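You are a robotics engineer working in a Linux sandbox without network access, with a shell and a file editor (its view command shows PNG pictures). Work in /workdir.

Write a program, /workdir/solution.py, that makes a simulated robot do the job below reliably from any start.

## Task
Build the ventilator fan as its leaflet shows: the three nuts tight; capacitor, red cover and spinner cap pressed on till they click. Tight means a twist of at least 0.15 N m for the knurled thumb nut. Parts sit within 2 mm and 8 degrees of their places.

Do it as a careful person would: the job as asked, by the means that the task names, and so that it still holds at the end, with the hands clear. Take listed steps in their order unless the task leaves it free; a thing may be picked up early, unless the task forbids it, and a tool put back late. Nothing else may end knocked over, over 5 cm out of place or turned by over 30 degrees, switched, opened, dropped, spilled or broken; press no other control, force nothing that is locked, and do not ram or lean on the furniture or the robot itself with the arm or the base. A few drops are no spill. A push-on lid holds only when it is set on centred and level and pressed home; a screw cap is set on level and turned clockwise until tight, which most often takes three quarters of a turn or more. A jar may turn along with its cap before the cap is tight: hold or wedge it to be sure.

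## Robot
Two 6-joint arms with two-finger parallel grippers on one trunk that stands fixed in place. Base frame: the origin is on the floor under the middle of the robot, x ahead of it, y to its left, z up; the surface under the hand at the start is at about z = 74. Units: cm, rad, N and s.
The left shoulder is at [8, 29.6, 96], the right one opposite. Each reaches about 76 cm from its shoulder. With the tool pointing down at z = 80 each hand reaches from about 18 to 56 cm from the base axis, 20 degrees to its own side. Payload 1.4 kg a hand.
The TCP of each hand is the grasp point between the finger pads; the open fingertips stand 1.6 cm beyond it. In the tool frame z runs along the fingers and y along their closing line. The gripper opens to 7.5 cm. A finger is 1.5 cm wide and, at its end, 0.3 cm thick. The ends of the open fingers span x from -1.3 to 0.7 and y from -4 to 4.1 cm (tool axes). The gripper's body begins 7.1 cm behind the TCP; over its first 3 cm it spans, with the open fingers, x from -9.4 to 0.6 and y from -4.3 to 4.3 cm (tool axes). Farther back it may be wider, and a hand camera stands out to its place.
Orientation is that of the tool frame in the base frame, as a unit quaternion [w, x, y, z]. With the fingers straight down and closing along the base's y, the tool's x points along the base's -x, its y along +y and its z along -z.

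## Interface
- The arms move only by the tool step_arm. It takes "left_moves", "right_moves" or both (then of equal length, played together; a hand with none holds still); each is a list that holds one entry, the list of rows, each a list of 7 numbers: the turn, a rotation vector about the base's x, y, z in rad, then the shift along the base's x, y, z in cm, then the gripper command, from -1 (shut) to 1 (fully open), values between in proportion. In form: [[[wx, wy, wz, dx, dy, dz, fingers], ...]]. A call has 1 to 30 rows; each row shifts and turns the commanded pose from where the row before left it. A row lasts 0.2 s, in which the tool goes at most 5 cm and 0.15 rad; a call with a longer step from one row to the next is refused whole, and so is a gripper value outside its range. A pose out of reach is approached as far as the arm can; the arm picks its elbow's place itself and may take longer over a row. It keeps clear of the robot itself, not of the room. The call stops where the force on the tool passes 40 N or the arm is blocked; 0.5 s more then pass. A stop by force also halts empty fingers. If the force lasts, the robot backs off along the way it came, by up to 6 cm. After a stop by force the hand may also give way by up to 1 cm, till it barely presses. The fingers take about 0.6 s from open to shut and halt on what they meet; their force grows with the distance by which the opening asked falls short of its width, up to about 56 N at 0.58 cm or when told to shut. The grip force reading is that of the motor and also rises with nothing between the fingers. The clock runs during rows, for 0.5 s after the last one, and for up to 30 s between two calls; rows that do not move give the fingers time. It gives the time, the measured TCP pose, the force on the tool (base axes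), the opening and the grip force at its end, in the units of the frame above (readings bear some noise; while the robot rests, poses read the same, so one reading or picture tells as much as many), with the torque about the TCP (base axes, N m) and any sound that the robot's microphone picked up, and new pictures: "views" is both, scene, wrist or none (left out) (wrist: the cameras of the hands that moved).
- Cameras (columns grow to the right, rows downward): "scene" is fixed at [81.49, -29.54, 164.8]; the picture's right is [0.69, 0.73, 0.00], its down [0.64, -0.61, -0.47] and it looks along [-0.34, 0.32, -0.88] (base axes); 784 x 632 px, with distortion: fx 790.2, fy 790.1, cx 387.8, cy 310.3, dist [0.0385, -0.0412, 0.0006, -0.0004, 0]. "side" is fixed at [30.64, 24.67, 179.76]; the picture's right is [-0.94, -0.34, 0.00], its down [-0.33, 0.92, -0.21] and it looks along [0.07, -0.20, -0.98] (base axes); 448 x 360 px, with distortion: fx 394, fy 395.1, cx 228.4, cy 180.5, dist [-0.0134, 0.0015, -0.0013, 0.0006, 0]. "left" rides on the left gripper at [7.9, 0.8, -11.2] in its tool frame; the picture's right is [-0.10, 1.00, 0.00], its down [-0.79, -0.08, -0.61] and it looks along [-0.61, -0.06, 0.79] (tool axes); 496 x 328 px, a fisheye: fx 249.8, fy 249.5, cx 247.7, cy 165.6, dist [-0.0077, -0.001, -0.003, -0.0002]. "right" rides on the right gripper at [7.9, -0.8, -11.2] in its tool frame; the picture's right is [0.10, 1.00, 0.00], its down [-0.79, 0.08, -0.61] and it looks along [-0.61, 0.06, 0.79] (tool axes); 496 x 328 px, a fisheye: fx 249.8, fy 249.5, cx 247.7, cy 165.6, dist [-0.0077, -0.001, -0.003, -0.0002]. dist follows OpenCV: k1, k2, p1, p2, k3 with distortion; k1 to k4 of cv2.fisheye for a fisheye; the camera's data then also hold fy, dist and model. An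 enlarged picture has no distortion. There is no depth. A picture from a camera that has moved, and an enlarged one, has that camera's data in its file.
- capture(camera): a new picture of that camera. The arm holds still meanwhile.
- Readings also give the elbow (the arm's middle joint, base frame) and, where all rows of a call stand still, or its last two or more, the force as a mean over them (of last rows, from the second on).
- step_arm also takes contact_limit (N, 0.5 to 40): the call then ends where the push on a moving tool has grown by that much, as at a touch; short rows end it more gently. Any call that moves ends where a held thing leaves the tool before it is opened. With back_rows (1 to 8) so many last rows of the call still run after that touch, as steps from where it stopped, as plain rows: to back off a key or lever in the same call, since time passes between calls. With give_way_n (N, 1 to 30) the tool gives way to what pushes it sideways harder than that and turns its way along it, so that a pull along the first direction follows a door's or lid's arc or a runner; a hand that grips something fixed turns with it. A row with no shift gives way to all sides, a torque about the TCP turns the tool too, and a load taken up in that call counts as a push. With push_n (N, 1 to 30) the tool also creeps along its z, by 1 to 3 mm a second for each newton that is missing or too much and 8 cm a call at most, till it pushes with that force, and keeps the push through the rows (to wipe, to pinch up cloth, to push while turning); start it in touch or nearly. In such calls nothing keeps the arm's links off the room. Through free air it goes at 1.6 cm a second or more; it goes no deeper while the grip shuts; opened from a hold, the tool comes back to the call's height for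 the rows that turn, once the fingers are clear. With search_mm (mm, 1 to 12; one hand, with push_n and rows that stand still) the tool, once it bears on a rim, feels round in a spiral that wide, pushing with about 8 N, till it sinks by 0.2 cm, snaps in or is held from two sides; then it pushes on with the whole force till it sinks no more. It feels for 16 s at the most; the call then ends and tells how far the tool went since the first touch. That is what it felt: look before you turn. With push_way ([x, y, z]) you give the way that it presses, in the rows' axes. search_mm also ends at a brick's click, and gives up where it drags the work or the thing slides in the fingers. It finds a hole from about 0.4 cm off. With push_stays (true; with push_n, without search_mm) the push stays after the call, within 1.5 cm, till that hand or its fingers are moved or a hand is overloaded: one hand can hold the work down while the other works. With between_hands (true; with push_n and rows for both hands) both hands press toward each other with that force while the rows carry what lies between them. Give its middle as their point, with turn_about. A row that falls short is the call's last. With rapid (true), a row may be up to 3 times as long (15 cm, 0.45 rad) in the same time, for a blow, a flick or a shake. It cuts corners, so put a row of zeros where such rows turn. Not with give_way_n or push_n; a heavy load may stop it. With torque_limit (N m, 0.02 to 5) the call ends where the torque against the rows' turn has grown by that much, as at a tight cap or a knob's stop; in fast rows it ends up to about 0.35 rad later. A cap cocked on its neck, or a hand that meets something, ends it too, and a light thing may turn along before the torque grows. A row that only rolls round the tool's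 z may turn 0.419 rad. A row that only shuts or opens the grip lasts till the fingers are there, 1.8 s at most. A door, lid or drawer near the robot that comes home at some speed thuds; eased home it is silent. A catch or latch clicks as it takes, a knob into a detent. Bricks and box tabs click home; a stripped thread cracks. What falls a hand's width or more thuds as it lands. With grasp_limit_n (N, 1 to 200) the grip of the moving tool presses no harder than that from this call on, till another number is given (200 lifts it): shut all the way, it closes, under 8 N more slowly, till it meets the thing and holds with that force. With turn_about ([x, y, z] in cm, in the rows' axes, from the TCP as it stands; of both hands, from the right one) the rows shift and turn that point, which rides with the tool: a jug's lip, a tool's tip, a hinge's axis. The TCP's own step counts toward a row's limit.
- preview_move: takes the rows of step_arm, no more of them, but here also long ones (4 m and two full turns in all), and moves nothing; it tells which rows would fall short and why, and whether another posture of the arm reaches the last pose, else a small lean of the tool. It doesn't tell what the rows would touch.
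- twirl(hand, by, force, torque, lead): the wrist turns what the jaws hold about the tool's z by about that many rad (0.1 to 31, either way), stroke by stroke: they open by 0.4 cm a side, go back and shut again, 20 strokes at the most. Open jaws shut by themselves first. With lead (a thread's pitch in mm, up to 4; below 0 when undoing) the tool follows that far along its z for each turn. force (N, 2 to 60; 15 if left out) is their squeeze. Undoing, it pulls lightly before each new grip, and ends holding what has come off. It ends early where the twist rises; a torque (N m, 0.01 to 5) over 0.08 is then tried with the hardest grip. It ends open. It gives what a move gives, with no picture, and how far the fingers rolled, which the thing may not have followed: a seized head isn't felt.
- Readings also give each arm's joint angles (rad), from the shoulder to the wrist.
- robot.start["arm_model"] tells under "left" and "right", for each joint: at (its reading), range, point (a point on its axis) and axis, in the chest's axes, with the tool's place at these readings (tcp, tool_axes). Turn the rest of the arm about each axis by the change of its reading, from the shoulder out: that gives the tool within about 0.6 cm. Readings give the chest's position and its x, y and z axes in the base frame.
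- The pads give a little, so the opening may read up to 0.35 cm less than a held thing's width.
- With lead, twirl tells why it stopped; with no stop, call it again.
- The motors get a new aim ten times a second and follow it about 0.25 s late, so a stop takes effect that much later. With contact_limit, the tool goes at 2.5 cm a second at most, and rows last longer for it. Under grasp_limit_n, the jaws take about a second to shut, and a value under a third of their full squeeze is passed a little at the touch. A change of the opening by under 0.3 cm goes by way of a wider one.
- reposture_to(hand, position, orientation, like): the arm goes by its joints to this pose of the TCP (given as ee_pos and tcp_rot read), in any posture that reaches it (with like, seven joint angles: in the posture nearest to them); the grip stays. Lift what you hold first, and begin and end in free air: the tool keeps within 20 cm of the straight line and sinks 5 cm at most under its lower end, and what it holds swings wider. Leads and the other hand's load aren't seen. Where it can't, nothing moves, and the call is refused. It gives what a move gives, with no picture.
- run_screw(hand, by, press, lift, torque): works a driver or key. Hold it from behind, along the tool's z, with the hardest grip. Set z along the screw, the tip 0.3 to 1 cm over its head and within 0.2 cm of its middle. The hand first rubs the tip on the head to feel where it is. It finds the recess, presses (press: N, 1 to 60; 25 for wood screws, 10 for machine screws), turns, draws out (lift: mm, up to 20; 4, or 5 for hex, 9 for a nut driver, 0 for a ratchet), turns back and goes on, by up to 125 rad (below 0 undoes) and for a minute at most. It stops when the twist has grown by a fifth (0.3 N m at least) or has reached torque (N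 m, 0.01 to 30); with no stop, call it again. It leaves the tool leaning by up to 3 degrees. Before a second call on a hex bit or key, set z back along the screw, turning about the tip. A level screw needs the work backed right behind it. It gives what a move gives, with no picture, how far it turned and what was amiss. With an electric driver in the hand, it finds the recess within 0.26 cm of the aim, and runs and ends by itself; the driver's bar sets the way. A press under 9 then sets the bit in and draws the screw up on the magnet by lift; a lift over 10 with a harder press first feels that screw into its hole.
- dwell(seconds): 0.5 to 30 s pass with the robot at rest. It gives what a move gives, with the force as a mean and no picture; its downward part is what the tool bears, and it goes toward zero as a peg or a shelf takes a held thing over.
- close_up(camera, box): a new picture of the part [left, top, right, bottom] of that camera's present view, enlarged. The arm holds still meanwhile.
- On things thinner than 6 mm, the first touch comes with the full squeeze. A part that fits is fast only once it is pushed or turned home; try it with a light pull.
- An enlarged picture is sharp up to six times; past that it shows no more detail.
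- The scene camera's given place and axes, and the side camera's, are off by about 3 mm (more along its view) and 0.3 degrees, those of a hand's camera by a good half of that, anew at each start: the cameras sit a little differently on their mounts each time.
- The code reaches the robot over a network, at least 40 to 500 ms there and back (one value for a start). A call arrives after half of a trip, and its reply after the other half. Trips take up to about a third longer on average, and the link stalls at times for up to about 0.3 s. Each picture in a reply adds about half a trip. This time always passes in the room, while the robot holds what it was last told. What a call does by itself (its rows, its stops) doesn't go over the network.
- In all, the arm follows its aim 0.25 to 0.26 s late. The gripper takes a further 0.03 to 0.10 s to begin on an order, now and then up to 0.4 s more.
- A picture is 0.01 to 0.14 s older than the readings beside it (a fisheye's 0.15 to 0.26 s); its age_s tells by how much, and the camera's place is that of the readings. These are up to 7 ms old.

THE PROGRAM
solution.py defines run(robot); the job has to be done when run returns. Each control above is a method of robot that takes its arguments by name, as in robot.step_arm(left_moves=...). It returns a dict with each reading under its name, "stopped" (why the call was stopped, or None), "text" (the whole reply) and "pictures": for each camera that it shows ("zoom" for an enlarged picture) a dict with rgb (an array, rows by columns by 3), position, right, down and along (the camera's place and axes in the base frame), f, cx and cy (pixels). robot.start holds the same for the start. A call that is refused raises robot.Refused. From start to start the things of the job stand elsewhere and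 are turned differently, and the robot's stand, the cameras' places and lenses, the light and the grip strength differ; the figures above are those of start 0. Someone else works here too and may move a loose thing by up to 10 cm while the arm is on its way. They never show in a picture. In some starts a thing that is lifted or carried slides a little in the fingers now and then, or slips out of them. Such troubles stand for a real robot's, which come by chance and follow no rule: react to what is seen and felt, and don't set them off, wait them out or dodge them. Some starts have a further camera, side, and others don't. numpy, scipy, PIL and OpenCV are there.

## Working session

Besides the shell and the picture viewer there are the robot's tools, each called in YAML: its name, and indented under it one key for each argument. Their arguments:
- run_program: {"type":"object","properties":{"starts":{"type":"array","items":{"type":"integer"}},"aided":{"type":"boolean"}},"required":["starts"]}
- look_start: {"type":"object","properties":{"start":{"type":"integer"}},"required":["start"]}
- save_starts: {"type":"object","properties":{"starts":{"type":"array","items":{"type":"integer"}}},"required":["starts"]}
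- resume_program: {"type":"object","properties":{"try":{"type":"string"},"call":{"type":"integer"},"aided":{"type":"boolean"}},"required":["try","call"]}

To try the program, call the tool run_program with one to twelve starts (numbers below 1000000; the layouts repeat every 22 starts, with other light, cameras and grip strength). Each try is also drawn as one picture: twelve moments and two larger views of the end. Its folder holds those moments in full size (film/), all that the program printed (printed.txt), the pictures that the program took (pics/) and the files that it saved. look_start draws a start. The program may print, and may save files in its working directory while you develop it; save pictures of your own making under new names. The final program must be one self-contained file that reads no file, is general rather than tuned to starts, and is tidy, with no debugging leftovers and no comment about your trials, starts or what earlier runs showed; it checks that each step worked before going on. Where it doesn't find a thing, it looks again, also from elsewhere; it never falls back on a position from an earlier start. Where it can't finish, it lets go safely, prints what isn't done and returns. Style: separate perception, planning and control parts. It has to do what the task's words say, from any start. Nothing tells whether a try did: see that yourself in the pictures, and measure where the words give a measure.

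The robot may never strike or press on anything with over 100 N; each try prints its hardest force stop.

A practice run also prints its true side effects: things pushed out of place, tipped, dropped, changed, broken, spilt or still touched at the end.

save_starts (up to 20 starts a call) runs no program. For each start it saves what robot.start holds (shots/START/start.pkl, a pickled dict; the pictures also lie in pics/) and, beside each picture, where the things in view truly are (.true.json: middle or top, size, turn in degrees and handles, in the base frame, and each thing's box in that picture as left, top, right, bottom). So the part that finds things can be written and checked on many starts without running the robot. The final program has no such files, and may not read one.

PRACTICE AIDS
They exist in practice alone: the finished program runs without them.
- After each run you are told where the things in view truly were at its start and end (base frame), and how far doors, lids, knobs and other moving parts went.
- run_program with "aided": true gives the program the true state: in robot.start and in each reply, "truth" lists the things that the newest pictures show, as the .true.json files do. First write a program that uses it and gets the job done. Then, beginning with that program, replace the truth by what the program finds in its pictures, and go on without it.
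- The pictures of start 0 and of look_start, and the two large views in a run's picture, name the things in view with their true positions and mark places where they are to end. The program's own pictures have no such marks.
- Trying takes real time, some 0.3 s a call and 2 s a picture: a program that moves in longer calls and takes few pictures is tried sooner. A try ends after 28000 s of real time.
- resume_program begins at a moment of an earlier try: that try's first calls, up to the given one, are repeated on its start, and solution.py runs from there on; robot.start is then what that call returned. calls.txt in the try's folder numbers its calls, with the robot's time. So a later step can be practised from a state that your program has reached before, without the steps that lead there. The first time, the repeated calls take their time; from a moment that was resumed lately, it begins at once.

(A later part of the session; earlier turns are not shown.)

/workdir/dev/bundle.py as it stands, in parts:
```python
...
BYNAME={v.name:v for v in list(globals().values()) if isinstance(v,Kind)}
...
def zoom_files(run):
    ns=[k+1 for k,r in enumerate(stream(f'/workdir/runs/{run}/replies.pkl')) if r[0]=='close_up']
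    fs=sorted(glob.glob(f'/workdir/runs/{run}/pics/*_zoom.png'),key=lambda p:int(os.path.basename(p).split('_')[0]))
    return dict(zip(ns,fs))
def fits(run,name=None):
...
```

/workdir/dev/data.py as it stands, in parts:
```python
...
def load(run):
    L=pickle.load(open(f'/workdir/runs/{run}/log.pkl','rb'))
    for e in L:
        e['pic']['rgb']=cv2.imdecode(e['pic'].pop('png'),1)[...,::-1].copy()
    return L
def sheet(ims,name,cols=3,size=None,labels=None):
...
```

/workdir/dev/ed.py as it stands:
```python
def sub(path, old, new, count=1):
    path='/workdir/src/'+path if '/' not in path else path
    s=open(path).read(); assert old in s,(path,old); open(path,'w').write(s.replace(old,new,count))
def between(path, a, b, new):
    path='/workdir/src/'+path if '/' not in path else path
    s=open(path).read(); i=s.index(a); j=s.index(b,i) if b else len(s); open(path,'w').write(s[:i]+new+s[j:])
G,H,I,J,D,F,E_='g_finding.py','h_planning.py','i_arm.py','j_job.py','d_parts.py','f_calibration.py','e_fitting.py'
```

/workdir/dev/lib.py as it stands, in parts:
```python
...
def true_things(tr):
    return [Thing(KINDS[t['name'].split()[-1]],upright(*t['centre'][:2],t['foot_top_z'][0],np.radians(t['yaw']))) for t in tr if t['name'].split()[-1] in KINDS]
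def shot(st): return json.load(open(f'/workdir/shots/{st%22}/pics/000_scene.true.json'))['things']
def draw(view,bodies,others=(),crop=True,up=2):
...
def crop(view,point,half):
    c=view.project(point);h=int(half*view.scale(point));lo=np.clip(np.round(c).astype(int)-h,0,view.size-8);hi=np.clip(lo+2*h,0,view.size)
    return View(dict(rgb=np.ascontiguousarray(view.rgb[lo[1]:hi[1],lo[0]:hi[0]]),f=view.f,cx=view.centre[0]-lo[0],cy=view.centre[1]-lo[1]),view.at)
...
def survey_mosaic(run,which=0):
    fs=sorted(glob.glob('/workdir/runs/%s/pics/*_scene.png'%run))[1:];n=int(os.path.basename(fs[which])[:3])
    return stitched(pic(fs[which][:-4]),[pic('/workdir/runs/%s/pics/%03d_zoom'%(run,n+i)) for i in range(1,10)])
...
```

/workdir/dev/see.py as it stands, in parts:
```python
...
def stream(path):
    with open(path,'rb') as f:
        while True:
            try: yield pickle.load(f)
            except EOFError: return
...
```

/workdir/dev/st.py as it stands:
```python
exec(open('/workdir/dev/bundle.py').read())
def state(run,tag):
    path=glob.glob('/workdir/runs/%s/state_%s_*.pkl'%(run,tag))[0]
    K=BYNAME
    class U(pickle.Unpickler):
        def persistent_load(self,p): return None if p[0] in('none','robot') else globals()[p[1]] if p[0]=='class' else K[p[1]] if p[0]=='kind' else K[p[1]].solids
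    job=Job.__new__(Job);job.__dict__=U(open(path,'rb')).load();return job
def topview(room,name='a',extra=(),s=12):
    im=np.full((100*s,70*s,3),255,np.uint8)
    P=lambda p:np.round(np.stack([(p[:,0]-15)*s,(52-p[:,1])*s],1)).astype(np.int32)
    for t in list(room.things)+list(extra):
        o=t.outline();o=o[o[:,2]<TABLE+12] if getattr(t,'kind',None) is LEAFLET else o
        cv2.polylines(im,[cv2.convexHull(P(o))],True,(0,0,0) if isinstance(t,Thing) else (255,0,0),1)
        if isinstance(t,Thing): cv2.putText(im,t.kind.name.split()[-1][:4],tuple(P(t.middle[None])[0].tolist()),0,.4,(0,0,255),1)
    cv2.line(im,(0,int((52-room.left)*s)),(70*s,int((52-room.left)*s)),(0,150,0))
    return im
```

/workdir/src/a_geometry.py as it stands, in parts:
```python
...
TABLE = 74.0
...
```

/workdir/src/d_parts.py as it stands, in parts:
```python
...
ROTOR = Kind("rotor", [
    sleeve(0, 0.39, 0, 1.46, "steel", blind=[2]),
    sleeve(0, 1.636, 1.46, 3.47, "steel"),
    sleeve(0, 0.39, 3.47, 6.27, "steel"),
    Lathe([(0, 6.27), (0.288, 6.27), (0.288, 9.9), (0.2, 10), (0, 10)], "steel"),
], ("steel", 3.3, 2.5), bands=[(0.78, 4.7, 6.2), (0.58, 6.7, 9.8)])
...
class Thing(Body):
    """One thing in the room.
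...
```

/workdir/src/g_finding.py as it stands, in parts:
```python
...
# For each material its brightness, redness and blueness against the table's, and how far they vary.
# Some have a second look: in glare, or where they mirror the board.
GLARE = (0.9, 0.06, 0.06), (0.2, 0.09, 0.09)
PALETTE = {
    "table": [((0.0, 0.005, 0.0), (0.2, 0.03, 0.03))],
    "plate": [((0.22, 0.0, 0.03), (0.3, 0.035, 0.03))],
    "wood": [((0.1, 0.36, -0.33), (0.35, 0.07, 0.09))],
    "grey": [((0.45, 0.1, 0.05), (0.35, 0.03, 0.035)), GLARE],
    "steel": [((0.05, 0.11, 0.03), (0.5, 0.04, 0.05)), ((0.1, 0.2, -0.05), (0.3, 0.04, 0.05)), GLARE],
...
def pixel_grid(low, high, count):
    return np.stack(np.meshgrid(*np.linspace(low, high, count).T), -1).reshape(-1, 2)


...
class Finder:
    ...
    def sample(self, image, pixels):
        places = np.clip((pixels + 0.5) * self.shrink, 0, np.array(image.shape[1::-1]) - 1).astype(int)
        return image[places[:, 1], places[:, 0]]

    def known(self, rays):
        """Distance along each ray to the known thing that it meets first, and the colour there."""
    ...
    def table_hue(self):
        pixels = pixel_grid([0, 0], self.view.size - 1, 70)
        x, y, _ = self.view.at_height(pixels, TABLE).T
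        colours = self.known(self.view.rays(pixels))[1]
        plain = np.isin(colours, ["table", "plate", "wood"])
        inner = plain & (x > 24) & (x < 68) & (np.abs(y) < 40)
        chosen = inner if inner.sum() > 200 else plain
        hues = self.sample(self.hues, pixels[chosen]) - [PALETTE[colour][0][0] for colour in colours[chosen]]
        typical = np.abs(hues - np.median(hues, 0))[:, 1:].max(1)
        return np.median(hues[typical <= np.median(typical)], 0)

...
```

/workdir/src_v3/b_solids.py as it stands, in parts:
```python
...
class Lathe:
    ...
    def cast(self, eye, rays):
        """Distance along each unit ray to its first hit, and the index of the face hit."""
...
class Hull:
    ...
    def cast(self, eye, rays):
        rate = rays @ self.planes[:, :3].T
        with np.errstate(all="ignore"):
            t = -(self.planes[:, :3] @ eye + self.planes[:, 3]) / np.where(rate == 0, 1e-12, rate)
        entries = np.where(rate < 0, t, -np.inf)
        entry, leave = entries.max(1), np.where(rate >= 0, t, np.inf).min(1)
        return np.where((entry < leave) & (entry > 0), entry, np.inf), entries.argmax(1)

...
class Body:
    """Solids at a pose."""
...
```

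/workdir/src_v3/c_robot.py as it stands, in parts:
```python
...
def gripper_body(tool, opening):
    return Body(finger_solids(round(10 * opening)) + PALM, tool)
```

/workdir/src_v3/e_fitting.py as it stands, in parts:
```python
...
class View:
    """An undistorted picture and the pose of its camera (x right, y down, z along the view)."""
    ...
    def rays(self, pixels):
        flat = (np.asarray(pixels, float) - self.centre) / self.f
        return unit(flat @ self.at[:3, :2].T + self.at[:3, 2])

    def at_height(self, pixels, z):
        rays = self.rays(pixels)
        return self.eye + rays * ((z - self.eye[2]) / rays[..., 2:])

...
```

View /workdir/v/a.jpg

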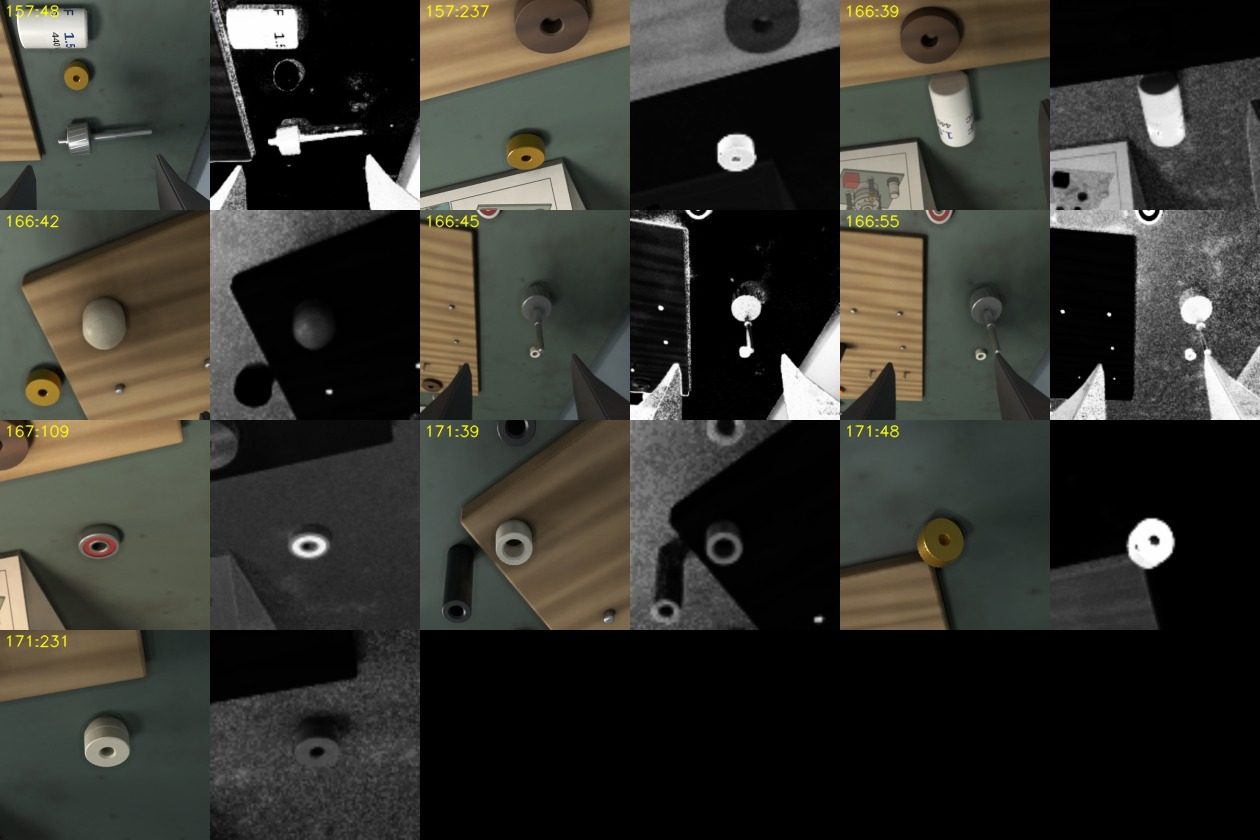

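```bash
cd /workdir && ls runs | tr '\n' ' '; cat > dev/hues.py <<'E'
exec(open('/workdir/dev/st.py').read())
out=[]
for run in sys.argv[2:]:
    run=os.path.basename(run);files=zoom_files(run)
    sts=sorted((int(p[:-4].split('_')[-1]),os.path.basename(p).split('_')[1]) for p in glob.glob(f'/workdir/runs/{run}/state_*.pkl'))
    seen={}
    for e in stream(f'/workdir/runs/{run}/fits.pkl'):
        if not e['name'] or e['score']<(.22 if e['name']==['rotor'] else .3) or e['n'] not in files or e['cam'][2,3]>130 or e['name']==['leaflet']: continue
        seen[e['name'][0]]=seen.get(e['name'][0],0)+1
        if seen[e['name'][0]]>6: continue
        rgb=cv2.imread(files[e['n']])[...,::-1].copy();v=View(dict(rgb=rgb,f=e['f'],cx=e['c'][0],cy=e['c'][1]),e['cam'])
        others=[Thing(BYNAME[n],a) if isinstance(n,str) else gripper_body(a,n/10) for n,a in e['others'] if n is not None]
        th=Thing(BYNAME[e['name'][0]],e['at']);px=pixel_grid([2,2],v.size-3,60);rays=v.rays(px);d,col=th.cast(v.eye,rays);col=np.array([th.kind.name+':'+c for c in col],object);col[~np.isfinite(d)]='table'
        for o in others:
            d2,c2=o.cast(v.eye,rays);k=d2<d;d[k]=d2[k];col[k]=['board:wood' if c=='wood' else '' for c in c2[k]]
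        g=v.at_height(px,TABLE);col[(col=='table')&((g[:,0]<20)|(g[:,0]>72)|(np.abs(g[:,1])>40)|(rays[:,2]>-.15))]=''
        h=cv2.transform(np.log(cv2.blur(rgb,(5,5))+np.float32(12)),np.array([[1/3]*3,[1,-1,0],[0,-1,1]]));H=h[px[:,1].astype(int),px[:,0].astype(int)]
        res={}
        for c in set(col)-{''}:
            m=cv2.erode((col==c).reshape(60,60).astype(np.uint8),np.ones((2,2) if c!='table' else (5,5))).ravel()>0
            if m.sum()>(150 if c=='table' else 8): res[c]=H[m][::max(1,m.sum()//40)]
        if 'table' in res: out.append((run,e['n'],res))
pickle.dump(out,open(sys.argv[1],'wb'))
E
export OPENBLAS_NUM_THREADS=1; (python dev/hues.py /tmp/h1.pkl runs/015_* & python dev/hues.py /tmp/h2.pkl runs/013_*; wait); python - <<'E'
import pickle,numpy as np,collections
np.set_printoptions(precision=2,suppress=True,linewidth=200)
D=pickle.load(open('/tmp/h1.pkl','rb'))+pickle.load(open('/tmp/h2.pkl','rb'));A=collections.defaultdict(list);T=collections.defaultdict(list)
for run,n,res in D:
    t=np.median(res['table'],0);T[run].append(t)
    for c,h in res.items(): A[c].append(h-t)
for c in sorted(A):
    h=np.vstack(A[c]);p=np.percentile(h,[5,25,50,75,95],axis=0).T;print('%-24s'%c,len(A[c]),*p)
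for r in list(T)[:14]: print(r,np.median(T[r],0),np.std(T[r],0))
E
```

```text
002_start0 003_start2 004_start0 005_start0 005_start10 005_start17 005_start2 005_start3 005_start4 006_start0 007_start0 007_start2 007_start22 008_start0 008_start22 009_start0 009_start22 009_start44 009_start66 010_start0 010_start22 010_start44 010_start66 010_start88 011_start0 011_start1 011_start11 011_start14 011_start15 011_start18 011_start19 011_start22 011_start44 011_start6 011_start66 011_start7 012_start110 012_start114 012_start115 012_start116 012_start117 012_start118 012_start119 012_start121 012_start122 012_start123 012_start125 012_start128 013_start132 013_start136 013_start137 013_start138 013_start139 013_start140 013_start141 013_start142 013_start143 013_start144 013_start145 013_start148 014_start132 015_start155 015_start156 015_start157 015_start164 015_start165 015_start166 015_start167 015_start168 015_start169 015_start171 015_start172 015_start173 bearing:red              68 [-1.16 -0.63 -0.37 -0.23 -0.04] [0.34 0.71 0.82 0.88 0.96] [-0.02  0.    0.01  0.03  0.06]
bearing:steel            92 [-0.66 -0.29  0.01  0.26  0.72] [-0.01  0.06  0.1   0.12  0.23] [-0.05 -0.    0.04  0.06  0.08]
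board:brown              3 [-1.26 -0.41 -0.3  -0.23 -0.  ] [0.18 0.2  0.22 0.28 0.36] [-0.14 -0.08 -0.02  0.01  0.02]
board:steel              1 [0.39 0.47 0.52 0.58 0.61] [0.22 0.23 0.23 0.24 0.25] [-0.16 -0.14 -0.13 -0.12 -0.12]
board:wood               353 [-0.49 -0.06  0.2   0.42  0.69] [0.17 0.26 0.27 0.29 0.32] [-0.24 -0.22 -0.21 -0.19 -0.08]
capacitor:blank          84 [-0.28  0.02  0.28  0.67  1.02] [0.02 0.05 0.09 0.12 0.15] [-0.02  0.01  0.03  0.05  0.08]
capacitor:print          84 [-0.45  0.04  0.3   0.66  0.98] [-0.03  0.04  0.08  0.11  0.14] [-0.    0.03  0.05  0.07  0.24]
capacitor:white          88 [-0.64 -0.03  0.41  0.69  1.02] [0.04 0.08 0.1  0.12 0.16] [-0.02  0.02  0.04  0.05  0.07]
collar:orange            6 [-0.97 -0.36 -0.07  0.16  0.2 ] [0.61 0.63 0.68 0.69 0.97] [-0.98 -0.72 -0.66 -0.57 -0.51]
end shield:grey          35 [-0.33  0.1   0.31  0.49  0.83] [0.05 0.08 0.09 0.1  0.11] [0.01 0.04 0.05 0.06 0.07]
frame:black              82 [-1.55 -1.33 -1.07 -0.67 -0.18] [-0.04 -0.01  0.02  0.05  0.08] [0.   0.03 0.05 0.07 0.09]
frame:brown              136 [-1.35 -0.73 -0.4  -0.2   0.17] [0.13 0.19 0.22 0.27 0.32] [-0.6  -0.07 -0.    0.03  0.06]
frame:grey               144 [-0.45 -0.17  0.08  0.32  0.58] [0.03 0.07 0.08 0.09 0.1 ] [0.02 0.03 0.04 0.05 0.06]
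frame:plate              144 [-0.39  0.04  0.21  0.31  0.43] [-0.03 -0.02 -0.01 -0.    0.01] [0.01 0.02 0.03 0.03 0.04]
frame:white              97 [0.09 0.34 0.49 0.61 0.75] [0.05 0.09 0.1  0.1  0.12] [0.02 0.03 0.04 0.05 0.08]
fuse carrier:blank       102 [-0.42  0.16  0.53  0.81  1.02] [0.02 0.08 0.1  0.12 0.18] [-0.03  0.01  0.02  0.04  0.06]
fuse carrier:print       82 [-0.88 -0.18  0.4   0.71  1.06] [0.07 0.1  0.13 0.31 0.83] [-0.03  0.03  0.05  0.06  0.08]
nut:brass                74 [-1.1  -0.7  -0.38 -0.11  0.18] [0.21 0.3  0.33 0.35 0.44] [-0.98 -0.82 -0.8  -0.77 -0.58]
nylon spacer:white       45 [-0.88 -0.32  0.07  0.56  0.85] [0.04 0.08 0.1  0.12 0.15] [-0.08 -0.03 -0.01  0.01  0.02]
propeller:teal           5 [-0.83 -0.25 -0.04  0.11  0.34] [-0.78 -0.68 -0.62 -0.55 -0.27] [0.11 0.13 0.16 0.18 0.2 ]
red cover:red            45 [-1.06 -0.61 -0.31 -0.09  0.27] [0.56 0.96 1.16 1.27 1.41] [-0.09 -0.04  0.01  0.03  0.07]
rotor:steel              85 [-0.78 -0.3   0.01  0.29  0.71] [-0.02  0.05  0.08  0.1   0.2 ] [-0.09  0.    0.05  0.07  0.09]
spinner cap:white        45 [-0.71 -0.09  0.28  0.73  0.95] [0.06 0.09 0.12 0.14 0.17] [-0.08 -0.06 -0.04 -0.03  0.12]
stator:copper            41 [-1.06 -0.67 -0.41 -0.14  0.49] [0.26 0.55 0.67 0.71 0.74] [-0.65 -0.58 -0.52 -0.32 -0.03]
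stator:steel             41 [-0.82 -0.53 -0.2   0.15  0.49] [0.04 0.11 0.14 0.17 0.24] [-0.06 -0.02  0.01  0.03  0.05]
table                    930 [-0.39 -0.09  0.    0.07  0.26] [-0.03 -0.01  0.    0.01  0.03] [-0.02 -0.01  0.    0.01  0.02]
tube:black               96 [-1.76 -1.17 -0.94 -0.66 -0.23] [-0.03  0.02  0.07  0.1   0.23] [-0.1   0.    0.04  0.07  0.11]
015_start155 [ 4.77 -0.06 -0.12] [0.13 0.02 0.02]
015_start156 [ 4.67 -0.1  -0.05] [0.26 0.02 0.02]
015_start157 [ 4.65 -0.1  -0.08] [0.18 0.01 0.01]
015_start164 [ 4.55 -0.1  -0.2 ] [0.16 0.02 0.01]
015_start165 [ 4.42 -0.17 -0.03] [0.2  0.03 0.02]
015_start166 [ 4.61 -0.11 -0.1 ] [0.16 0.03 0.02]
015_start167 [ 4.87 -0.06 -0.11] [0.16 0.01 0.01]
015_start168 [ 4.57 -0.07 -0.04] [0.16 0.02 0.01]
015_start169 [ 4.45 -0.09 -0.13] [0.2  0.02 0.01]
015_start171 [ 4.38 -0.11 -0.06] [0.15 0.02 0.01]
015_start172 [ 4.75 -0.08 -0.12] [0.23 0.03 0.02]
015_start173 [ 4.58 -0.05 -0.17] [0.15 0.02 0.03]
013_start132 [ 4.68 -0.09 -0.12] [0.22 0.03 0.02]
013_start136 [ 4.63 -0.08 -0.1 ] [0.19 0.02 0.01]
```

```bash
cd /workdir && export OPENBLAS_NUM_THREADS=1 && python - <<'E'
exec(open('dev/ed.py').read())
sub(G,'''        colours = self.known(self.view.rays(pixels))[1]
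        plain = np.isin(colours, ["table", "plate", "wood"])
        inner = plain & (x > 24) & (x < 68) & (np.abs(y) < 40)
        chosen = inner if inner.sum() > 200 else plain
        hues = self.sample(self.hues, pixels[chosen]) - [PALETTE[colour][0][0] for colour in colours[chosen]]
''','''        colours = self.known(self.view.rays(pixels))[1]
        table = (colours == "table") & (x > 21) & (x < 80) & (y > -45) & (y < self.room.left)
        chosen = table if table.sum() > 300 else np.isin(colours, ["table", "plate", "wood"])
        hues = self.sample(self.hues, pixels[chosen]) - [PALETTE[colour][-1][0] for colour in colours[chosen]]
''')
sub(G,'''    "wood": [((0.1, 0.36, -0.33), (0.35, 0.07, 0.09))],''','''    "wood": [((0.1, 0.36, -0.33), (0.35, 0.07, 0.09)), ((0.2, 0.27, -0.21), (0.35, 0.04, 0.04))],''')
sub(G,"# Some have a second look: in glare, or where they mirror the board.","# Some have a second look: in glare, where they mirror the board, or from near by.")
E
cat > /tmp/a.py <<'E'
exec(open('/workdir/dev/st.py').read())
ims=[];labs=[];S=[]
for run in sorted(glob.glob('/workdir/runs/015_*')):
    run=os.path.basename(run);F=[e for e in fits(run,'rotor')];S.append((run[-3:],[round(e['score'],2) for e in F]))
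    for e in F[:1]:
        if run[-3:] in('157','164','166','172'): ims.append(draw(e['view'],[Body(ROTOR.solids,e['at'])],e['others'],up=2));labs.append('%s %.2f'%(run[-3:],e['score']))
print(S)
for run,k in (('015_start166',12),('015_start167',13),(None,5),(None,12)):
    v=View(survey_mosaic(run)) if run else mos(k);T=[t for t in true_things(shot(k)) if t.kind is ROTOR][0];c=crop(v,T.middle,7);ims.append(c.rgb);labs.append(k)
sheet([cv2.resize(i,(320,320)) for i in ims],'a',4,320,labs)
E
python /tmp/a.py
```

```text
[('155', [0.49, 0.43, 0.44, 0.41, 0.37, 0.39, 0.38, 0.35, 0.35, 0.41, 0.41, 0.4]), ('156', [0.35, 0.43, 0.44, 0.44, 0.47, 0.39]), ('157', [0.23, 0.33, 0.48, 0.43, 0.37, 0.25]), ('164', [0.41, 0.28, 0.42]), ('165', [0.41, 0.41, 0.39, 0.37, 0.38]), ('166', [0.24, 0.27, 0.26, 0.27, 0.19, 0.36, 0.04, 0.07, 0.13, 0.17, 0.1, 0.22]), ('167', [0.16, 0.2, 0.2, 0.15, 0.24, 0.15, 0.23, 0.15, 0.24]), ('168', [0.42, 0.28, 0.43, 0.48, 0.4, 0.39, 0.34, 0.32]), ('169', [0.44, 0.37, 0.36, 0.37, 0.37, 0.37, 0.32]), ('171', [0.4]), ('172', [0.41, 0.38, 0.38, 0.39, 0.39, 0.37]), ('173', [0.49, 0.47, 0.45, 0.48, 0.02, 0.09, 0.02, 0.46, 0.52, 0.56, 0.4, 0.43, 0.43, 0.44, 0.33])]
```

View /workdir/v/a.jpg

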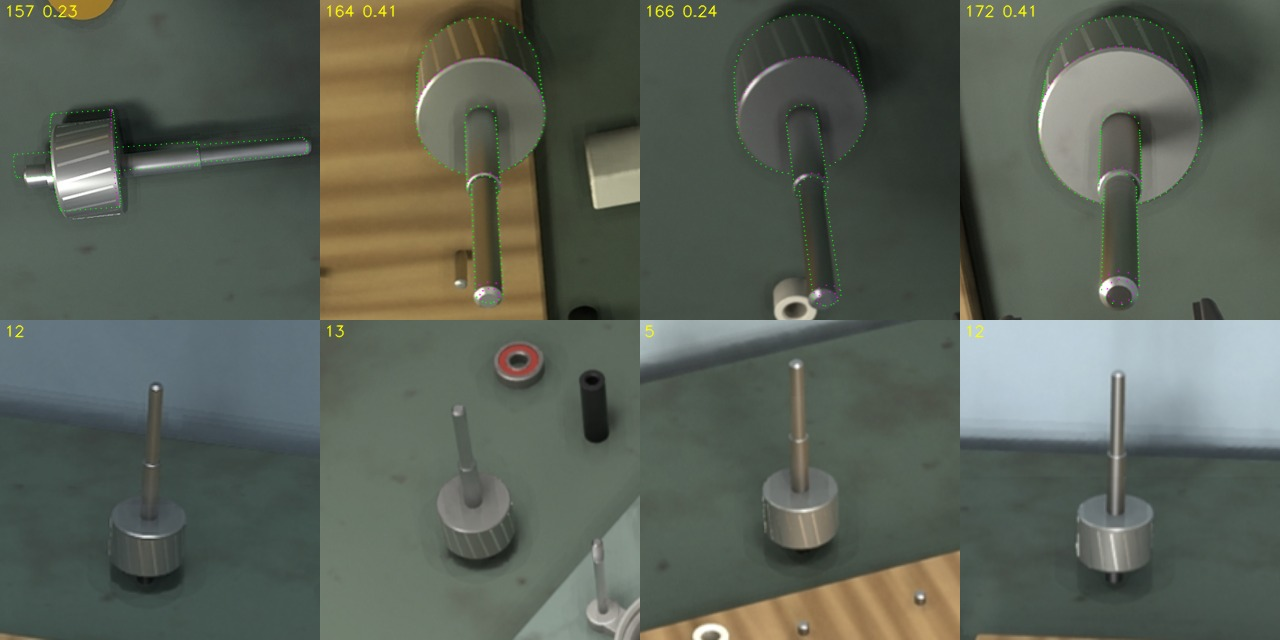

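```bash
cd /workdir; wc -l src/*; cat build.sh; cat dev/ed.py; ls dev; cat src/g_finding*
```

```text
   114 src/a_geometry.py
   201 src/b_solids.py
    86 src/c_robot.py
   192 src/d_parts.py
   186 src/e_fitting.py
   147 src/f_calibration.py
   271 src/g_finding.py
   668 src/h_planning.py
   212 src/i_arm.py
   604 src/j_job.py
  2681 total
#!/bin/bash
# usage: build.sh [extra dev files...]
cd /workdir; cat src/*.py "$@" | python -c "import sys;print(sys.stdin.read().rstrip())" > solution.py; python -m py_compile solution.py && wc -l solution.py
def sub(path, old, new, count=1):
    path='/workdir/src/'+path if '/' not in path else path
    s=open(path).read(); assert old in s,(path,old); open(path,'w').write(s.replace(old,new,count))
def between(path, a, b, new):
    path='/workdir/src/'+path if '/' not in path else path
    s=open(path).read(); i=s.index(a); j=s.index(b,i) if b else len(s); open(path,'w').write(s[:i]+new+s[j:])
G,H,I,J,D,F,E_='g_finding.py','h_planning.py','i_arm.py','j_job.py','d_parts.py','f_calibration.py','e_fitting.py'
D.pkl
__pycache__
bundle.py
calib.pkl
calls.py
cases.pkl
colours.pkl
data.py
ed.py
exp.py
exp2.py
found0.pkl
found1.pkl
found10.pkl
found11.pkl
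found12.pkl
found13.pkl
found14.pkl
found15.pkl
found16.pkl
found17.pkl
found18.pkl
found19.pkl
found2.pkl
found3.pkl
found4.pkl
found5.pkl
found6.pkl
found7.pkl
found8.pkl
found9.pkl
hues.py
kin.py
lib.py
meas.py
mock.py
mos0.pkl
mos0.png
mos1.pkl
mos1.png
mos10.pkl
mos10.png
mos11.pkl
mos11.png
mos110.pkl
mos110.png
mos114.pkl
mos114.png
mos115.pkl
mos115.png
mos116.pkl
mos116.png
mos117.pkl
mos117.png
mos118.pkl
mos118.png
mos119.pkl
mos119.png
mos12.pkl
mos12.png
mos121.pkl
mos121.png
mos122.pkl
mos122.png
mos123.pkl
mos123.png
mos125.pkl
mos125.png
mos128.pkl
mos128.png
mos13.pkl
mos13.png
mos14.pkl
mos14.png
mos15.pkl
mos15.png
mos16.pkl
mos16.png
mos17.pkl
mos17.png
mos18.pkl
mos18.png
mos19.pkl
mos19.png
mos2.pkl
mos2.png
mos3.pkl
mos3.png
mos4.pkl
mos4.png
mos5.pkl
mos5.png
mos6.pkl
mos6.png
mos7.pkl
mos7.png
mos8.pkl
mos8.png
mos9.pkl
mos9.png
plan1.py
see.py
see2.py
srch.py
st.py
tf.sh
tfind.py
thand.py
thand2.py
tr.sh
trace.py
ts.sh
util.py
# ======================================================================================
# Perception: finding things anywhere in a picture
# ======================================================================================

WORKPLACE = np.array([[17.0, -49.0], [82.0, 52.0]])

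# For each material its brightness, redness and blueness against the table's, and how far they vary.
# Some have a second look: in glare, where they mirror the board, or from near by.
GLARE = (0.9, 0.06, 0.06), (0.2, 0.09, 0.09)
PALETTE = {
    "table": [((0.0, 0.005, 0.0), (0.2, 0.03, 0.03))],
    "plate": [((0.22, 0.0, 0.03), (0.3, 0.035, 0.03))],
    "wood": [((0.1, 0.36, -0.33), (0.35, 0.07, 0.09)), ((0.2, 0.27, -0.21), (0.35, 0.04, 0.04))],
    "grey": [((0.45, 0.1, 0.05), (0.35, 0.03, 0.035)), GLARE],
    "steel": [((0.05, 0.11, 0.03), (0.5, 0.04, 0.05)), ((0.1, 0.2, -0.05), (0.3, 0.04, 0.05)), GLARE],
    "white": [((0.65, 0.12, 0.02), (0.33, 0.045, 0.055)), GLARE],
    "black": [((-0.9, 0.1, 0.03), (0.3, 0.08, 0.08)), ((-0.65, 0.3, -0.13), (0.22, 0.07, 0.08))],
    "brown": [((-0.45, 0.3, -0.04), (0.35, 0.08, 0.08))],
    "red": [((-0.15, 1.05, 0.03), (0.4, 0.33, 0.09))],
    "copper": [((-0.15, 0.62, -0.45), (0.4, 0.13, 0.17))],
    "orange": [((-0.05, 0.66, -0.68), (0.4, 0.1, 0.18))],
    "brass": [((-0.2, 0.3, -0.77), (0.4, 0.07, 0.17))],
    "teal": [((0.12, -0.62, 0.13), (0.35, 0.18, 0.06))],
}


def stitched(whole, tiles, zoom=2.7):
    """One enlarged picture from tiles, each brought to the exposure of the whole picture."""
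    size = tuple(int(zoom * side) for side in whole["rgb"].shape[1::-1])
    result = {**whole, "rgb": np.zeros((size[1], size[0], 3), np.uint8)}
    result.update({key: zoom * whole[key] for key in ("f", "cx", "cy")})
    for tile in tiles:
        def mapping(target):
            scale = target["f"] / tile["f"]
            return np.array([[scale, 0, target["cx"] - scale * tile["cx"]],
                             [0, scale, target["cy"] - scale * tile["cy"]]])
        same = cv2.warpAffine(whole["rgb"], mapping(whole), tile["rgb"].shape[1::-1], flags=cv2.WARP_INVERSE_MAP)
        pair = np.array([image[::6, ::6].reshape(-1, 3) for image in (same, tile["rgb"])], float)
        pair = pair[:, ((pair > 25) & (pair < 235)).all((0, 2))]
        gain = np.median(pair[0] / pair[1], 0) if pair.size else np.ones(3)
        cv2.warpAffine(cv2.transform(tile["rgb"], np.diag(gain)), mapping(result), size, result["rgb"],
                       cv2.INTER_LINEAR, cv2.BORDER_TRANSPARENT)
    return result


def in_workplace(points):
    return ((points[..., :2] > WORKPLACE[0]) & (points[..., :2] < WORKPLACE[1])).all(-1)


def pixel_grid(low, high, count):
    return np.stack(np.meshgrid(*np.linspace(low, high, count).T), -1).reshape(-1, 2)


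def attitudes(kind, tilts):
    """The turns that a thing may have at these tilts, in steps fine enough for a fit to start from."""
    stride = np.clip(0.6 / max(kind.radius, kind.height / 2), 0.1, 0.5)
    for tilt in tilts:
        if tilt % 180 == 0:
            spins, yaws = [0], np.arange(0, max(kind.period, stride), stride)
        else:
            spins, yaws = [0, np.pi / 2] if kind.period else [0], np.arange(0, 2 * np.pi, stride)
        if tilt <= 90 or not kind.two_ended:
            for spin, yaw in itertools.product(spins, yaws):
                yield rot(yaw * EZ) @ rot(np.radians(tilt) * EX) @ rot(spin * EZ)


class Finder:
    """Looks for things in one view: first for patches of their colour, then for their edges.

    For a hand's view, hand is the gripper. That camera also sees things from their shaded side.
    """

    def __init__(self, view, room, hand=None):
        self.view, self.room, self.hiding = view, room, [hand] if hand else []
        self.latitude = np.float32([2.0, 1.2, 1.2] if hand else [1, 1, 1])
        self.scale = view.scale(view.at_height(view.size / 2, TABLE))
        self.shrink = min(1.0, 9 / self.scale)
        small = cv2.resize(view.rgb, None, fx=self.shrink, fy=self.shrink, interpolation=cv2.INTER_AREA)
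        self.hues = cv2.transform(np.log(small + np.float32(12)), np.array([[1 / 3] * 3, [1, -1, 0], [0, -1, 1]]))
        self.hues -= self.table_hue()
        self.hues[..., 0] -= self.lighting()
        self.likeness = functools.cache(self._likeness)

    def sample(self, image, pixels):
        places = np.clip((pixels + 0.5) * self.shrink, 0, np.array(image.shape[1::-1]) - 1).astype(int)
        return image[places[:, 1], places[:, 0]]

    def known(self, rays):
        """Distance along each ray to the known thing that it meets first, and the colour there."""
        depth, colours = np.full(len(rays), np.inf), np.full(len(rays), "table", object)
        for body in self.room.things + self.hiding:
            distance, colour = body.cast(self.view.eye, rays)
            nearer = distance < depth
            depth[nearer], colours[nearer] = distance[nearer], colour[nearer]
        return depth, colours

    def table_hue(self):
        pixels = pixel_grid([0, 0], self.view.size - 1, 70)
        x, y, _ = self.view.at_height(pixels, TABLE).T
        colours = self.known(self.view.rays(pixels))[1]
        table = (colours == "table") & (x > 21) & (x < 80) & (y > -45) & (y < self.room.left)
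        chosen = table if table.sum() > 300 else np.isin(colours, ["table", "plate", "wood"])
        hues = self.sample(self.hues, pixels[chosen]) - [PALETTE[colour][-1][0] for colour in colours[chosen]]
        typical = np.abs(hues - np.median(hues, 0))[:, 1:].max(1)
        return np.median(hues[typical <= np.median(typical)], 0)

    def lighting(self):
        """How much brighter than elsewhere the table is round each pixel."""
        coarse = cv2.resize(self.hues, None, fx=0.125, fy=0.125, interpolation=cv2.INTER_NEAREST)
        table = np.float32((np.abs(coarse) < [0.7, 0.05, 0.04]).all(-1))
        total, weight = (cv2.GaussianBlur(image, (0, 0), 3.0) for image in (table * coarse[..., 0], table))
        return cv2.resize(total / (weight + 0.02), self.hues.shape[1::-1])

    def _likeness(self, colour):
        """From 0 to 1 for each pixel: how much it looks like a material."""
        if colour in ("print", "blank"):
            white = cv2.morphologyEx(self.likeness("white"), cv2.MORPH_CLOSE, np.ones((5, 5)))
            ink = cv2.morphologyEx(self.hues[..., 0], cv2.MORPH_BLACKHAT, np.ones((5, 5))) > 0.12
            inked = np.minimum(6 * cv2.GaussianBlur(cv2.erode(white, np.ones((3, 3))) * ink, (0, 0), 2.0), 1)
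            return white * (0.3 + 0.7 * (inked if colour == "print" else 1 - inked))
        latitude = 1 if colour in ("table", "plate") else self.latitude
        misses = np.min([np.square((self.hues - middle) / (tolerance * latitude)).sum(-1)
                         for middle, tolerance in np.float32(PALETTE[colour])], 0)
        likeness = 1 / (1 + (misses / 5) ** 3)
        return likeness if colour in ("table", "plate") else likeness * (1 - self.likeness("table"))

    def patches(self, kind, count):
        """The pixels at which the patches most like a kind's lie."""
        colour, width, height = kind.patch
        coarse = min(1.0, 8 / (width * self.scale * self.shrink))
        likeness = cv2.resize(self.likeness(colour), None, fx=coarse, fy=coarse, interpolation=cv2.INTER_AREA)
        size = width * self.scale * self.shrink * coarse
        blobs = cv2.GaussianBlur(likeness, (0, 0), 0.33 * size) - cv2.GaussianBlur(likeness, (0, 0), 0.8 * size)
        rows, columns = np.nonzero((blobs >= cv2.dilate(blobs, np.ones((5, 5)))) & (blobs > 0.04))
        pixels = (np.stack([columns, rows], 1)[np.argsort(-blobs[rows, columns])] + 0.5) / (coarse * self.shrink) - 0.5
        pixels = pixels[in_workplace(self.view.at_height(pixels, TABLE + height))]
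        return [pixel for pixel in pixels if not self.explained(pixel, kind) and self.on_table(pixel, width)][:count]

    def explained(self, pixel, kind):
        """Whether most of a patch's colour belongs to things that are known already."""
        colour, width, _ = kind.patch
        pixels = pixel_grid(pixel - 0.45 * width * self.scale, pixel + 0.45 * width * self.scale, 7)
        likeness = self.sample(self.likeness(colour), pixels)
        colours = self.known(self.view.rays(pixels))[1]
        return likeness @ np.isin(colours, ["table", "wood", "plate", "brown"]) < 0.4 * likeness.sum()

    def on_table(self, pixel, width):
        """Whether a patch has the table or the board round it, as the leaflet's drawings have not."""
        angles = np.linspace(0, 2 * np.pi, 40)[:, None]
        ring = pixel + (0.6 * width + 1.5) * self.scale * np.hstack([np.cos(angles), np.sin(angles)])
        grounds = [self.sample(self.likeness(colour), ring) for colour in ("table", "wood", "plate")]
        return np.max(grounds, 0).mean() > 0.25

    def colour_score(self, thing):
        """From 0 to 1: how well the picture shows the colours that a thing would have."""
        corners = self.view.project(thing.outline())
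        pixels = pixel_grid(corners.min(0), corners.max(0), 22)
        pixels = pixels[self.view.shows(pixels)]
        rays = self.view.rays(pixels)
        depth, colours = thing.cast(self.view.eye, rays)
        colours[depth >= self.known(rays)[0]] = ""
        shown = [(self.sample(self.likeness(colour), pixels[colours == colour])) for colour in set(colours) - {""}]
        return sum(v.mean() * len(v) ** 0.5 for v in shown) / (sum(len(v) ** 0.5 for v in shown) + 1e-9)

    def starts(self, kind, pixel, turn):
        """The poses with this turn in which a thing would rest with its patch at a pixel."""
        patch, foot = turn[:, 2] * kind.patch[2], (kind.outline @ turn[2]).min()
        for level in {self.room.support(self.view.at_height(pixel, TABLE + z)) for z in (0, 2, 4)}:
            yield pose(turn, self.view.at_height(pixel, level - foot + patch[2]) - patch)

    def steadiness(self, thing):
        """From 0 to 1: how likely a thing is to lie so. It needs something under it, and room."""
        corners = thing.outline()
        lowest = corners[corners[:, 2] < corners[:, 2].min() + 0.15].mean(0)
        gap = min([other.distance(np.vstack([corners, thing.middle])).min() for other in self.room.things] + [9])
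        if abs(self.room.support(lowest) - lowest[2]) > 0.45 or gap < -0.4:
            return 0.0
        if thing.tilt < 0.1:
            return 1.0
        propped = gap < 0.3 and lowest[2] < TABLE + 0.4 and thing.kind.height < 2 * thing.kind.radius
        return 0.8 if abs(thing.tilt - np.pi / 2) < 0.12 else 0.7 if propped or thing.tilt > 3.04 else 0.5

    def best_pose(self, kind, pixel, tilts):
        """The likeliest pose of a thing at a patch, and its merit."""
        scale = self.view.scale(self.view.at_height(pixel, TABLE))
        leeway = 0.5 + 0.15 * max(kind.patch[1], 1.5 * kind.height)
        view = self.view.around(pixel, (np.hypot(kind.radius, kind.height) + 0.5 + leeway) * scale, 360)
        reach = leeway * scale * view.f / self.view.f
        others = [body for body in self.room.things if self.near(body, pixel, kind)] + self.hiding
        guesses = []
        for turn in attitudes(kind, tilts):
            for at in self.starts(kind, pixel, turn):
                edges = Edges(view, Body(kind.solids, at), others)
                if len(edges.points) > 8:
                    (score, shift), = edges.best_shifts(at, reach)
                    middle = carry(at, kind.middle)
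                    at = shifted(at, view.at_height(view.project(middle) + shift, middle[2]) - middle)
                    guesses.append((score * edges.share ** 0.3, Thing(kind, at)))
        guesses = sorted(guesses, key=lambda guess: -guess[0])[:24]
        guesses = sorted(guesses, key=lambda guess: -guess[0] * self.colour_score(guess[1]))
        best, best_merit = None, 0.0
        for _, thing in guesses[:3 if len(tilts) == 1 else 6]:
            for radius in (8, 3):
                fit = fit_pose(view, thing, resting_spread(thing), others, radius)
                thing.at = fit.at
            merit = fit.score * fit.share ** 0.3 * self.colour_score(thing) * self.steadiness(thing)
            if merit > best_merit:
                best, best_merit = thing, merit
        return best, best_merit

    def near(self, thing, pixel, kind):
        away = thing.middle - self.view.eye
        size = sum(np.hypot(k.radius, k.height) for k in (kind, thing.kind))
        return norm(np.cross(away, self.view.rays(pixel))) < size

    def rival(self, thing):
        """The pose on the other side of the board's edge that would look the same, if there is one."""
        foot = thing.outline()[:, 2].min()
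        for level in {self.room.support(thing.middle + shift) for shift in pixel_grid([-2, -2], [2, 2], 3) @ [EX, EY]}:
            if abs(level - foot) > 0.6:
                middle = self.view.at_height(self.view.project(thing.middle), thing.middle[2] + level - foot)
                return shifted(thing.at, middle - thing.middle)
        return None

    def find(self, wanted, tilts, least, spare):
        """Adds to the room the missing things of the wanted kinds that show with at least this merit."""
        wanted = [kind for kind in self.room.missing() if kind in wanted]
        finds = [(*self.best_pose(kind, pixel, tilts), pixel) for kind in dict.fromkeys(wanted)
                 for pixel in self.patches(kind, wanted.count(kind) + spare)]
        for thing, merit, pixel in sorted(finds, key=lambda find: -find[1]):
            if merit < least or thing.kind not in wanted or self.room.is_ruled_out(thing):
                continue
            if not self.explained(pixel, thing.kind) and self.steadiness(thing):
                wanted.remove(thing.kind)
                thing.rival = self.rival(thing) if thing.kind.radius < 4 else None
                unclear = merit < 0.25 or thing.tilt > 0.1 or thing.kind is CAP or thing.rival is not None
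                thing.doubtful = unclear and thing.kind is not BOARD
                self.room.things.append(thing)

    def find_surroundings(self):
        """The wall runs along the board's left. The leaflet stands behind the board and to its right."""
        board, = self.room.of_kind(BOARD)
        at = shifted(upright(*board.at[:2, 3], TABLE), (21, -24, 0))
        view = self.view.around(self.view.project(carry(at, LEAFLET.middle)), 45 * self.scale, 500)
        fit = search_pose(view, Body(LEAFLET.solids, at), spread_of([2.5, 3.5, 0.05], [0.002, 0.002, 0.03]))
        self.room.things.append(Thing(LEAFLET, fit.at if fit.score > 0.2 else at))
        self.room.left = board.middle[1] + 25.5

    def find_missing(self, kinds=tuple(KIT)):
        """Large things first, as they hide others; then clear cases before faint and slanting ones."""
        kinds = set(kinds)
        self.find(kinds & {BOARD, FRAME}, [0], 0.15, 2)
        if self.room.of_kind(BOARD) and not self.room.of_kind(LEAFLET):
            self.find_surroundings()
        parts = kinds - {BOARD, FRAME}
        self.find(parts & {PROPELLER, SHIELD, STATOR}, [0], 0.25, 2)
        if not self.hiding:
            self.find(parts - {FUSE, CAP}, [0], 0.33, 10)
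        self.find(parts, [0, 90, 180], 0.18, 5)
        self.find(parts, [30, 60, 120, 150], 0.16, 1)


def frame_in_scene(view, frame, error):
    """The pose at which the scene camera shows the frame, if that is about so far from where it is thought."""
    view = view.around(view.project(frame.middle), (14 + 3 * error) * view.scale(frame.middle), 500)
    spread = spread_of([error, error, 0.05], [0.002, 0.002, 0.04])
    solids = [Body(part.solids, part.at) for part in frame.fitted if error < 2]
    fits = [search_pose(view, Body(frame.solids, frame.at @ upright(0, 0, 0, yaw)), spread, solids)
            for yaw in ([0] if error < 2 else degrees(-60, 60, 6))]
    fit = max(fits, key=lambda fit: fit.score)
    return fit.at if fit.score > 0.15 else None
```

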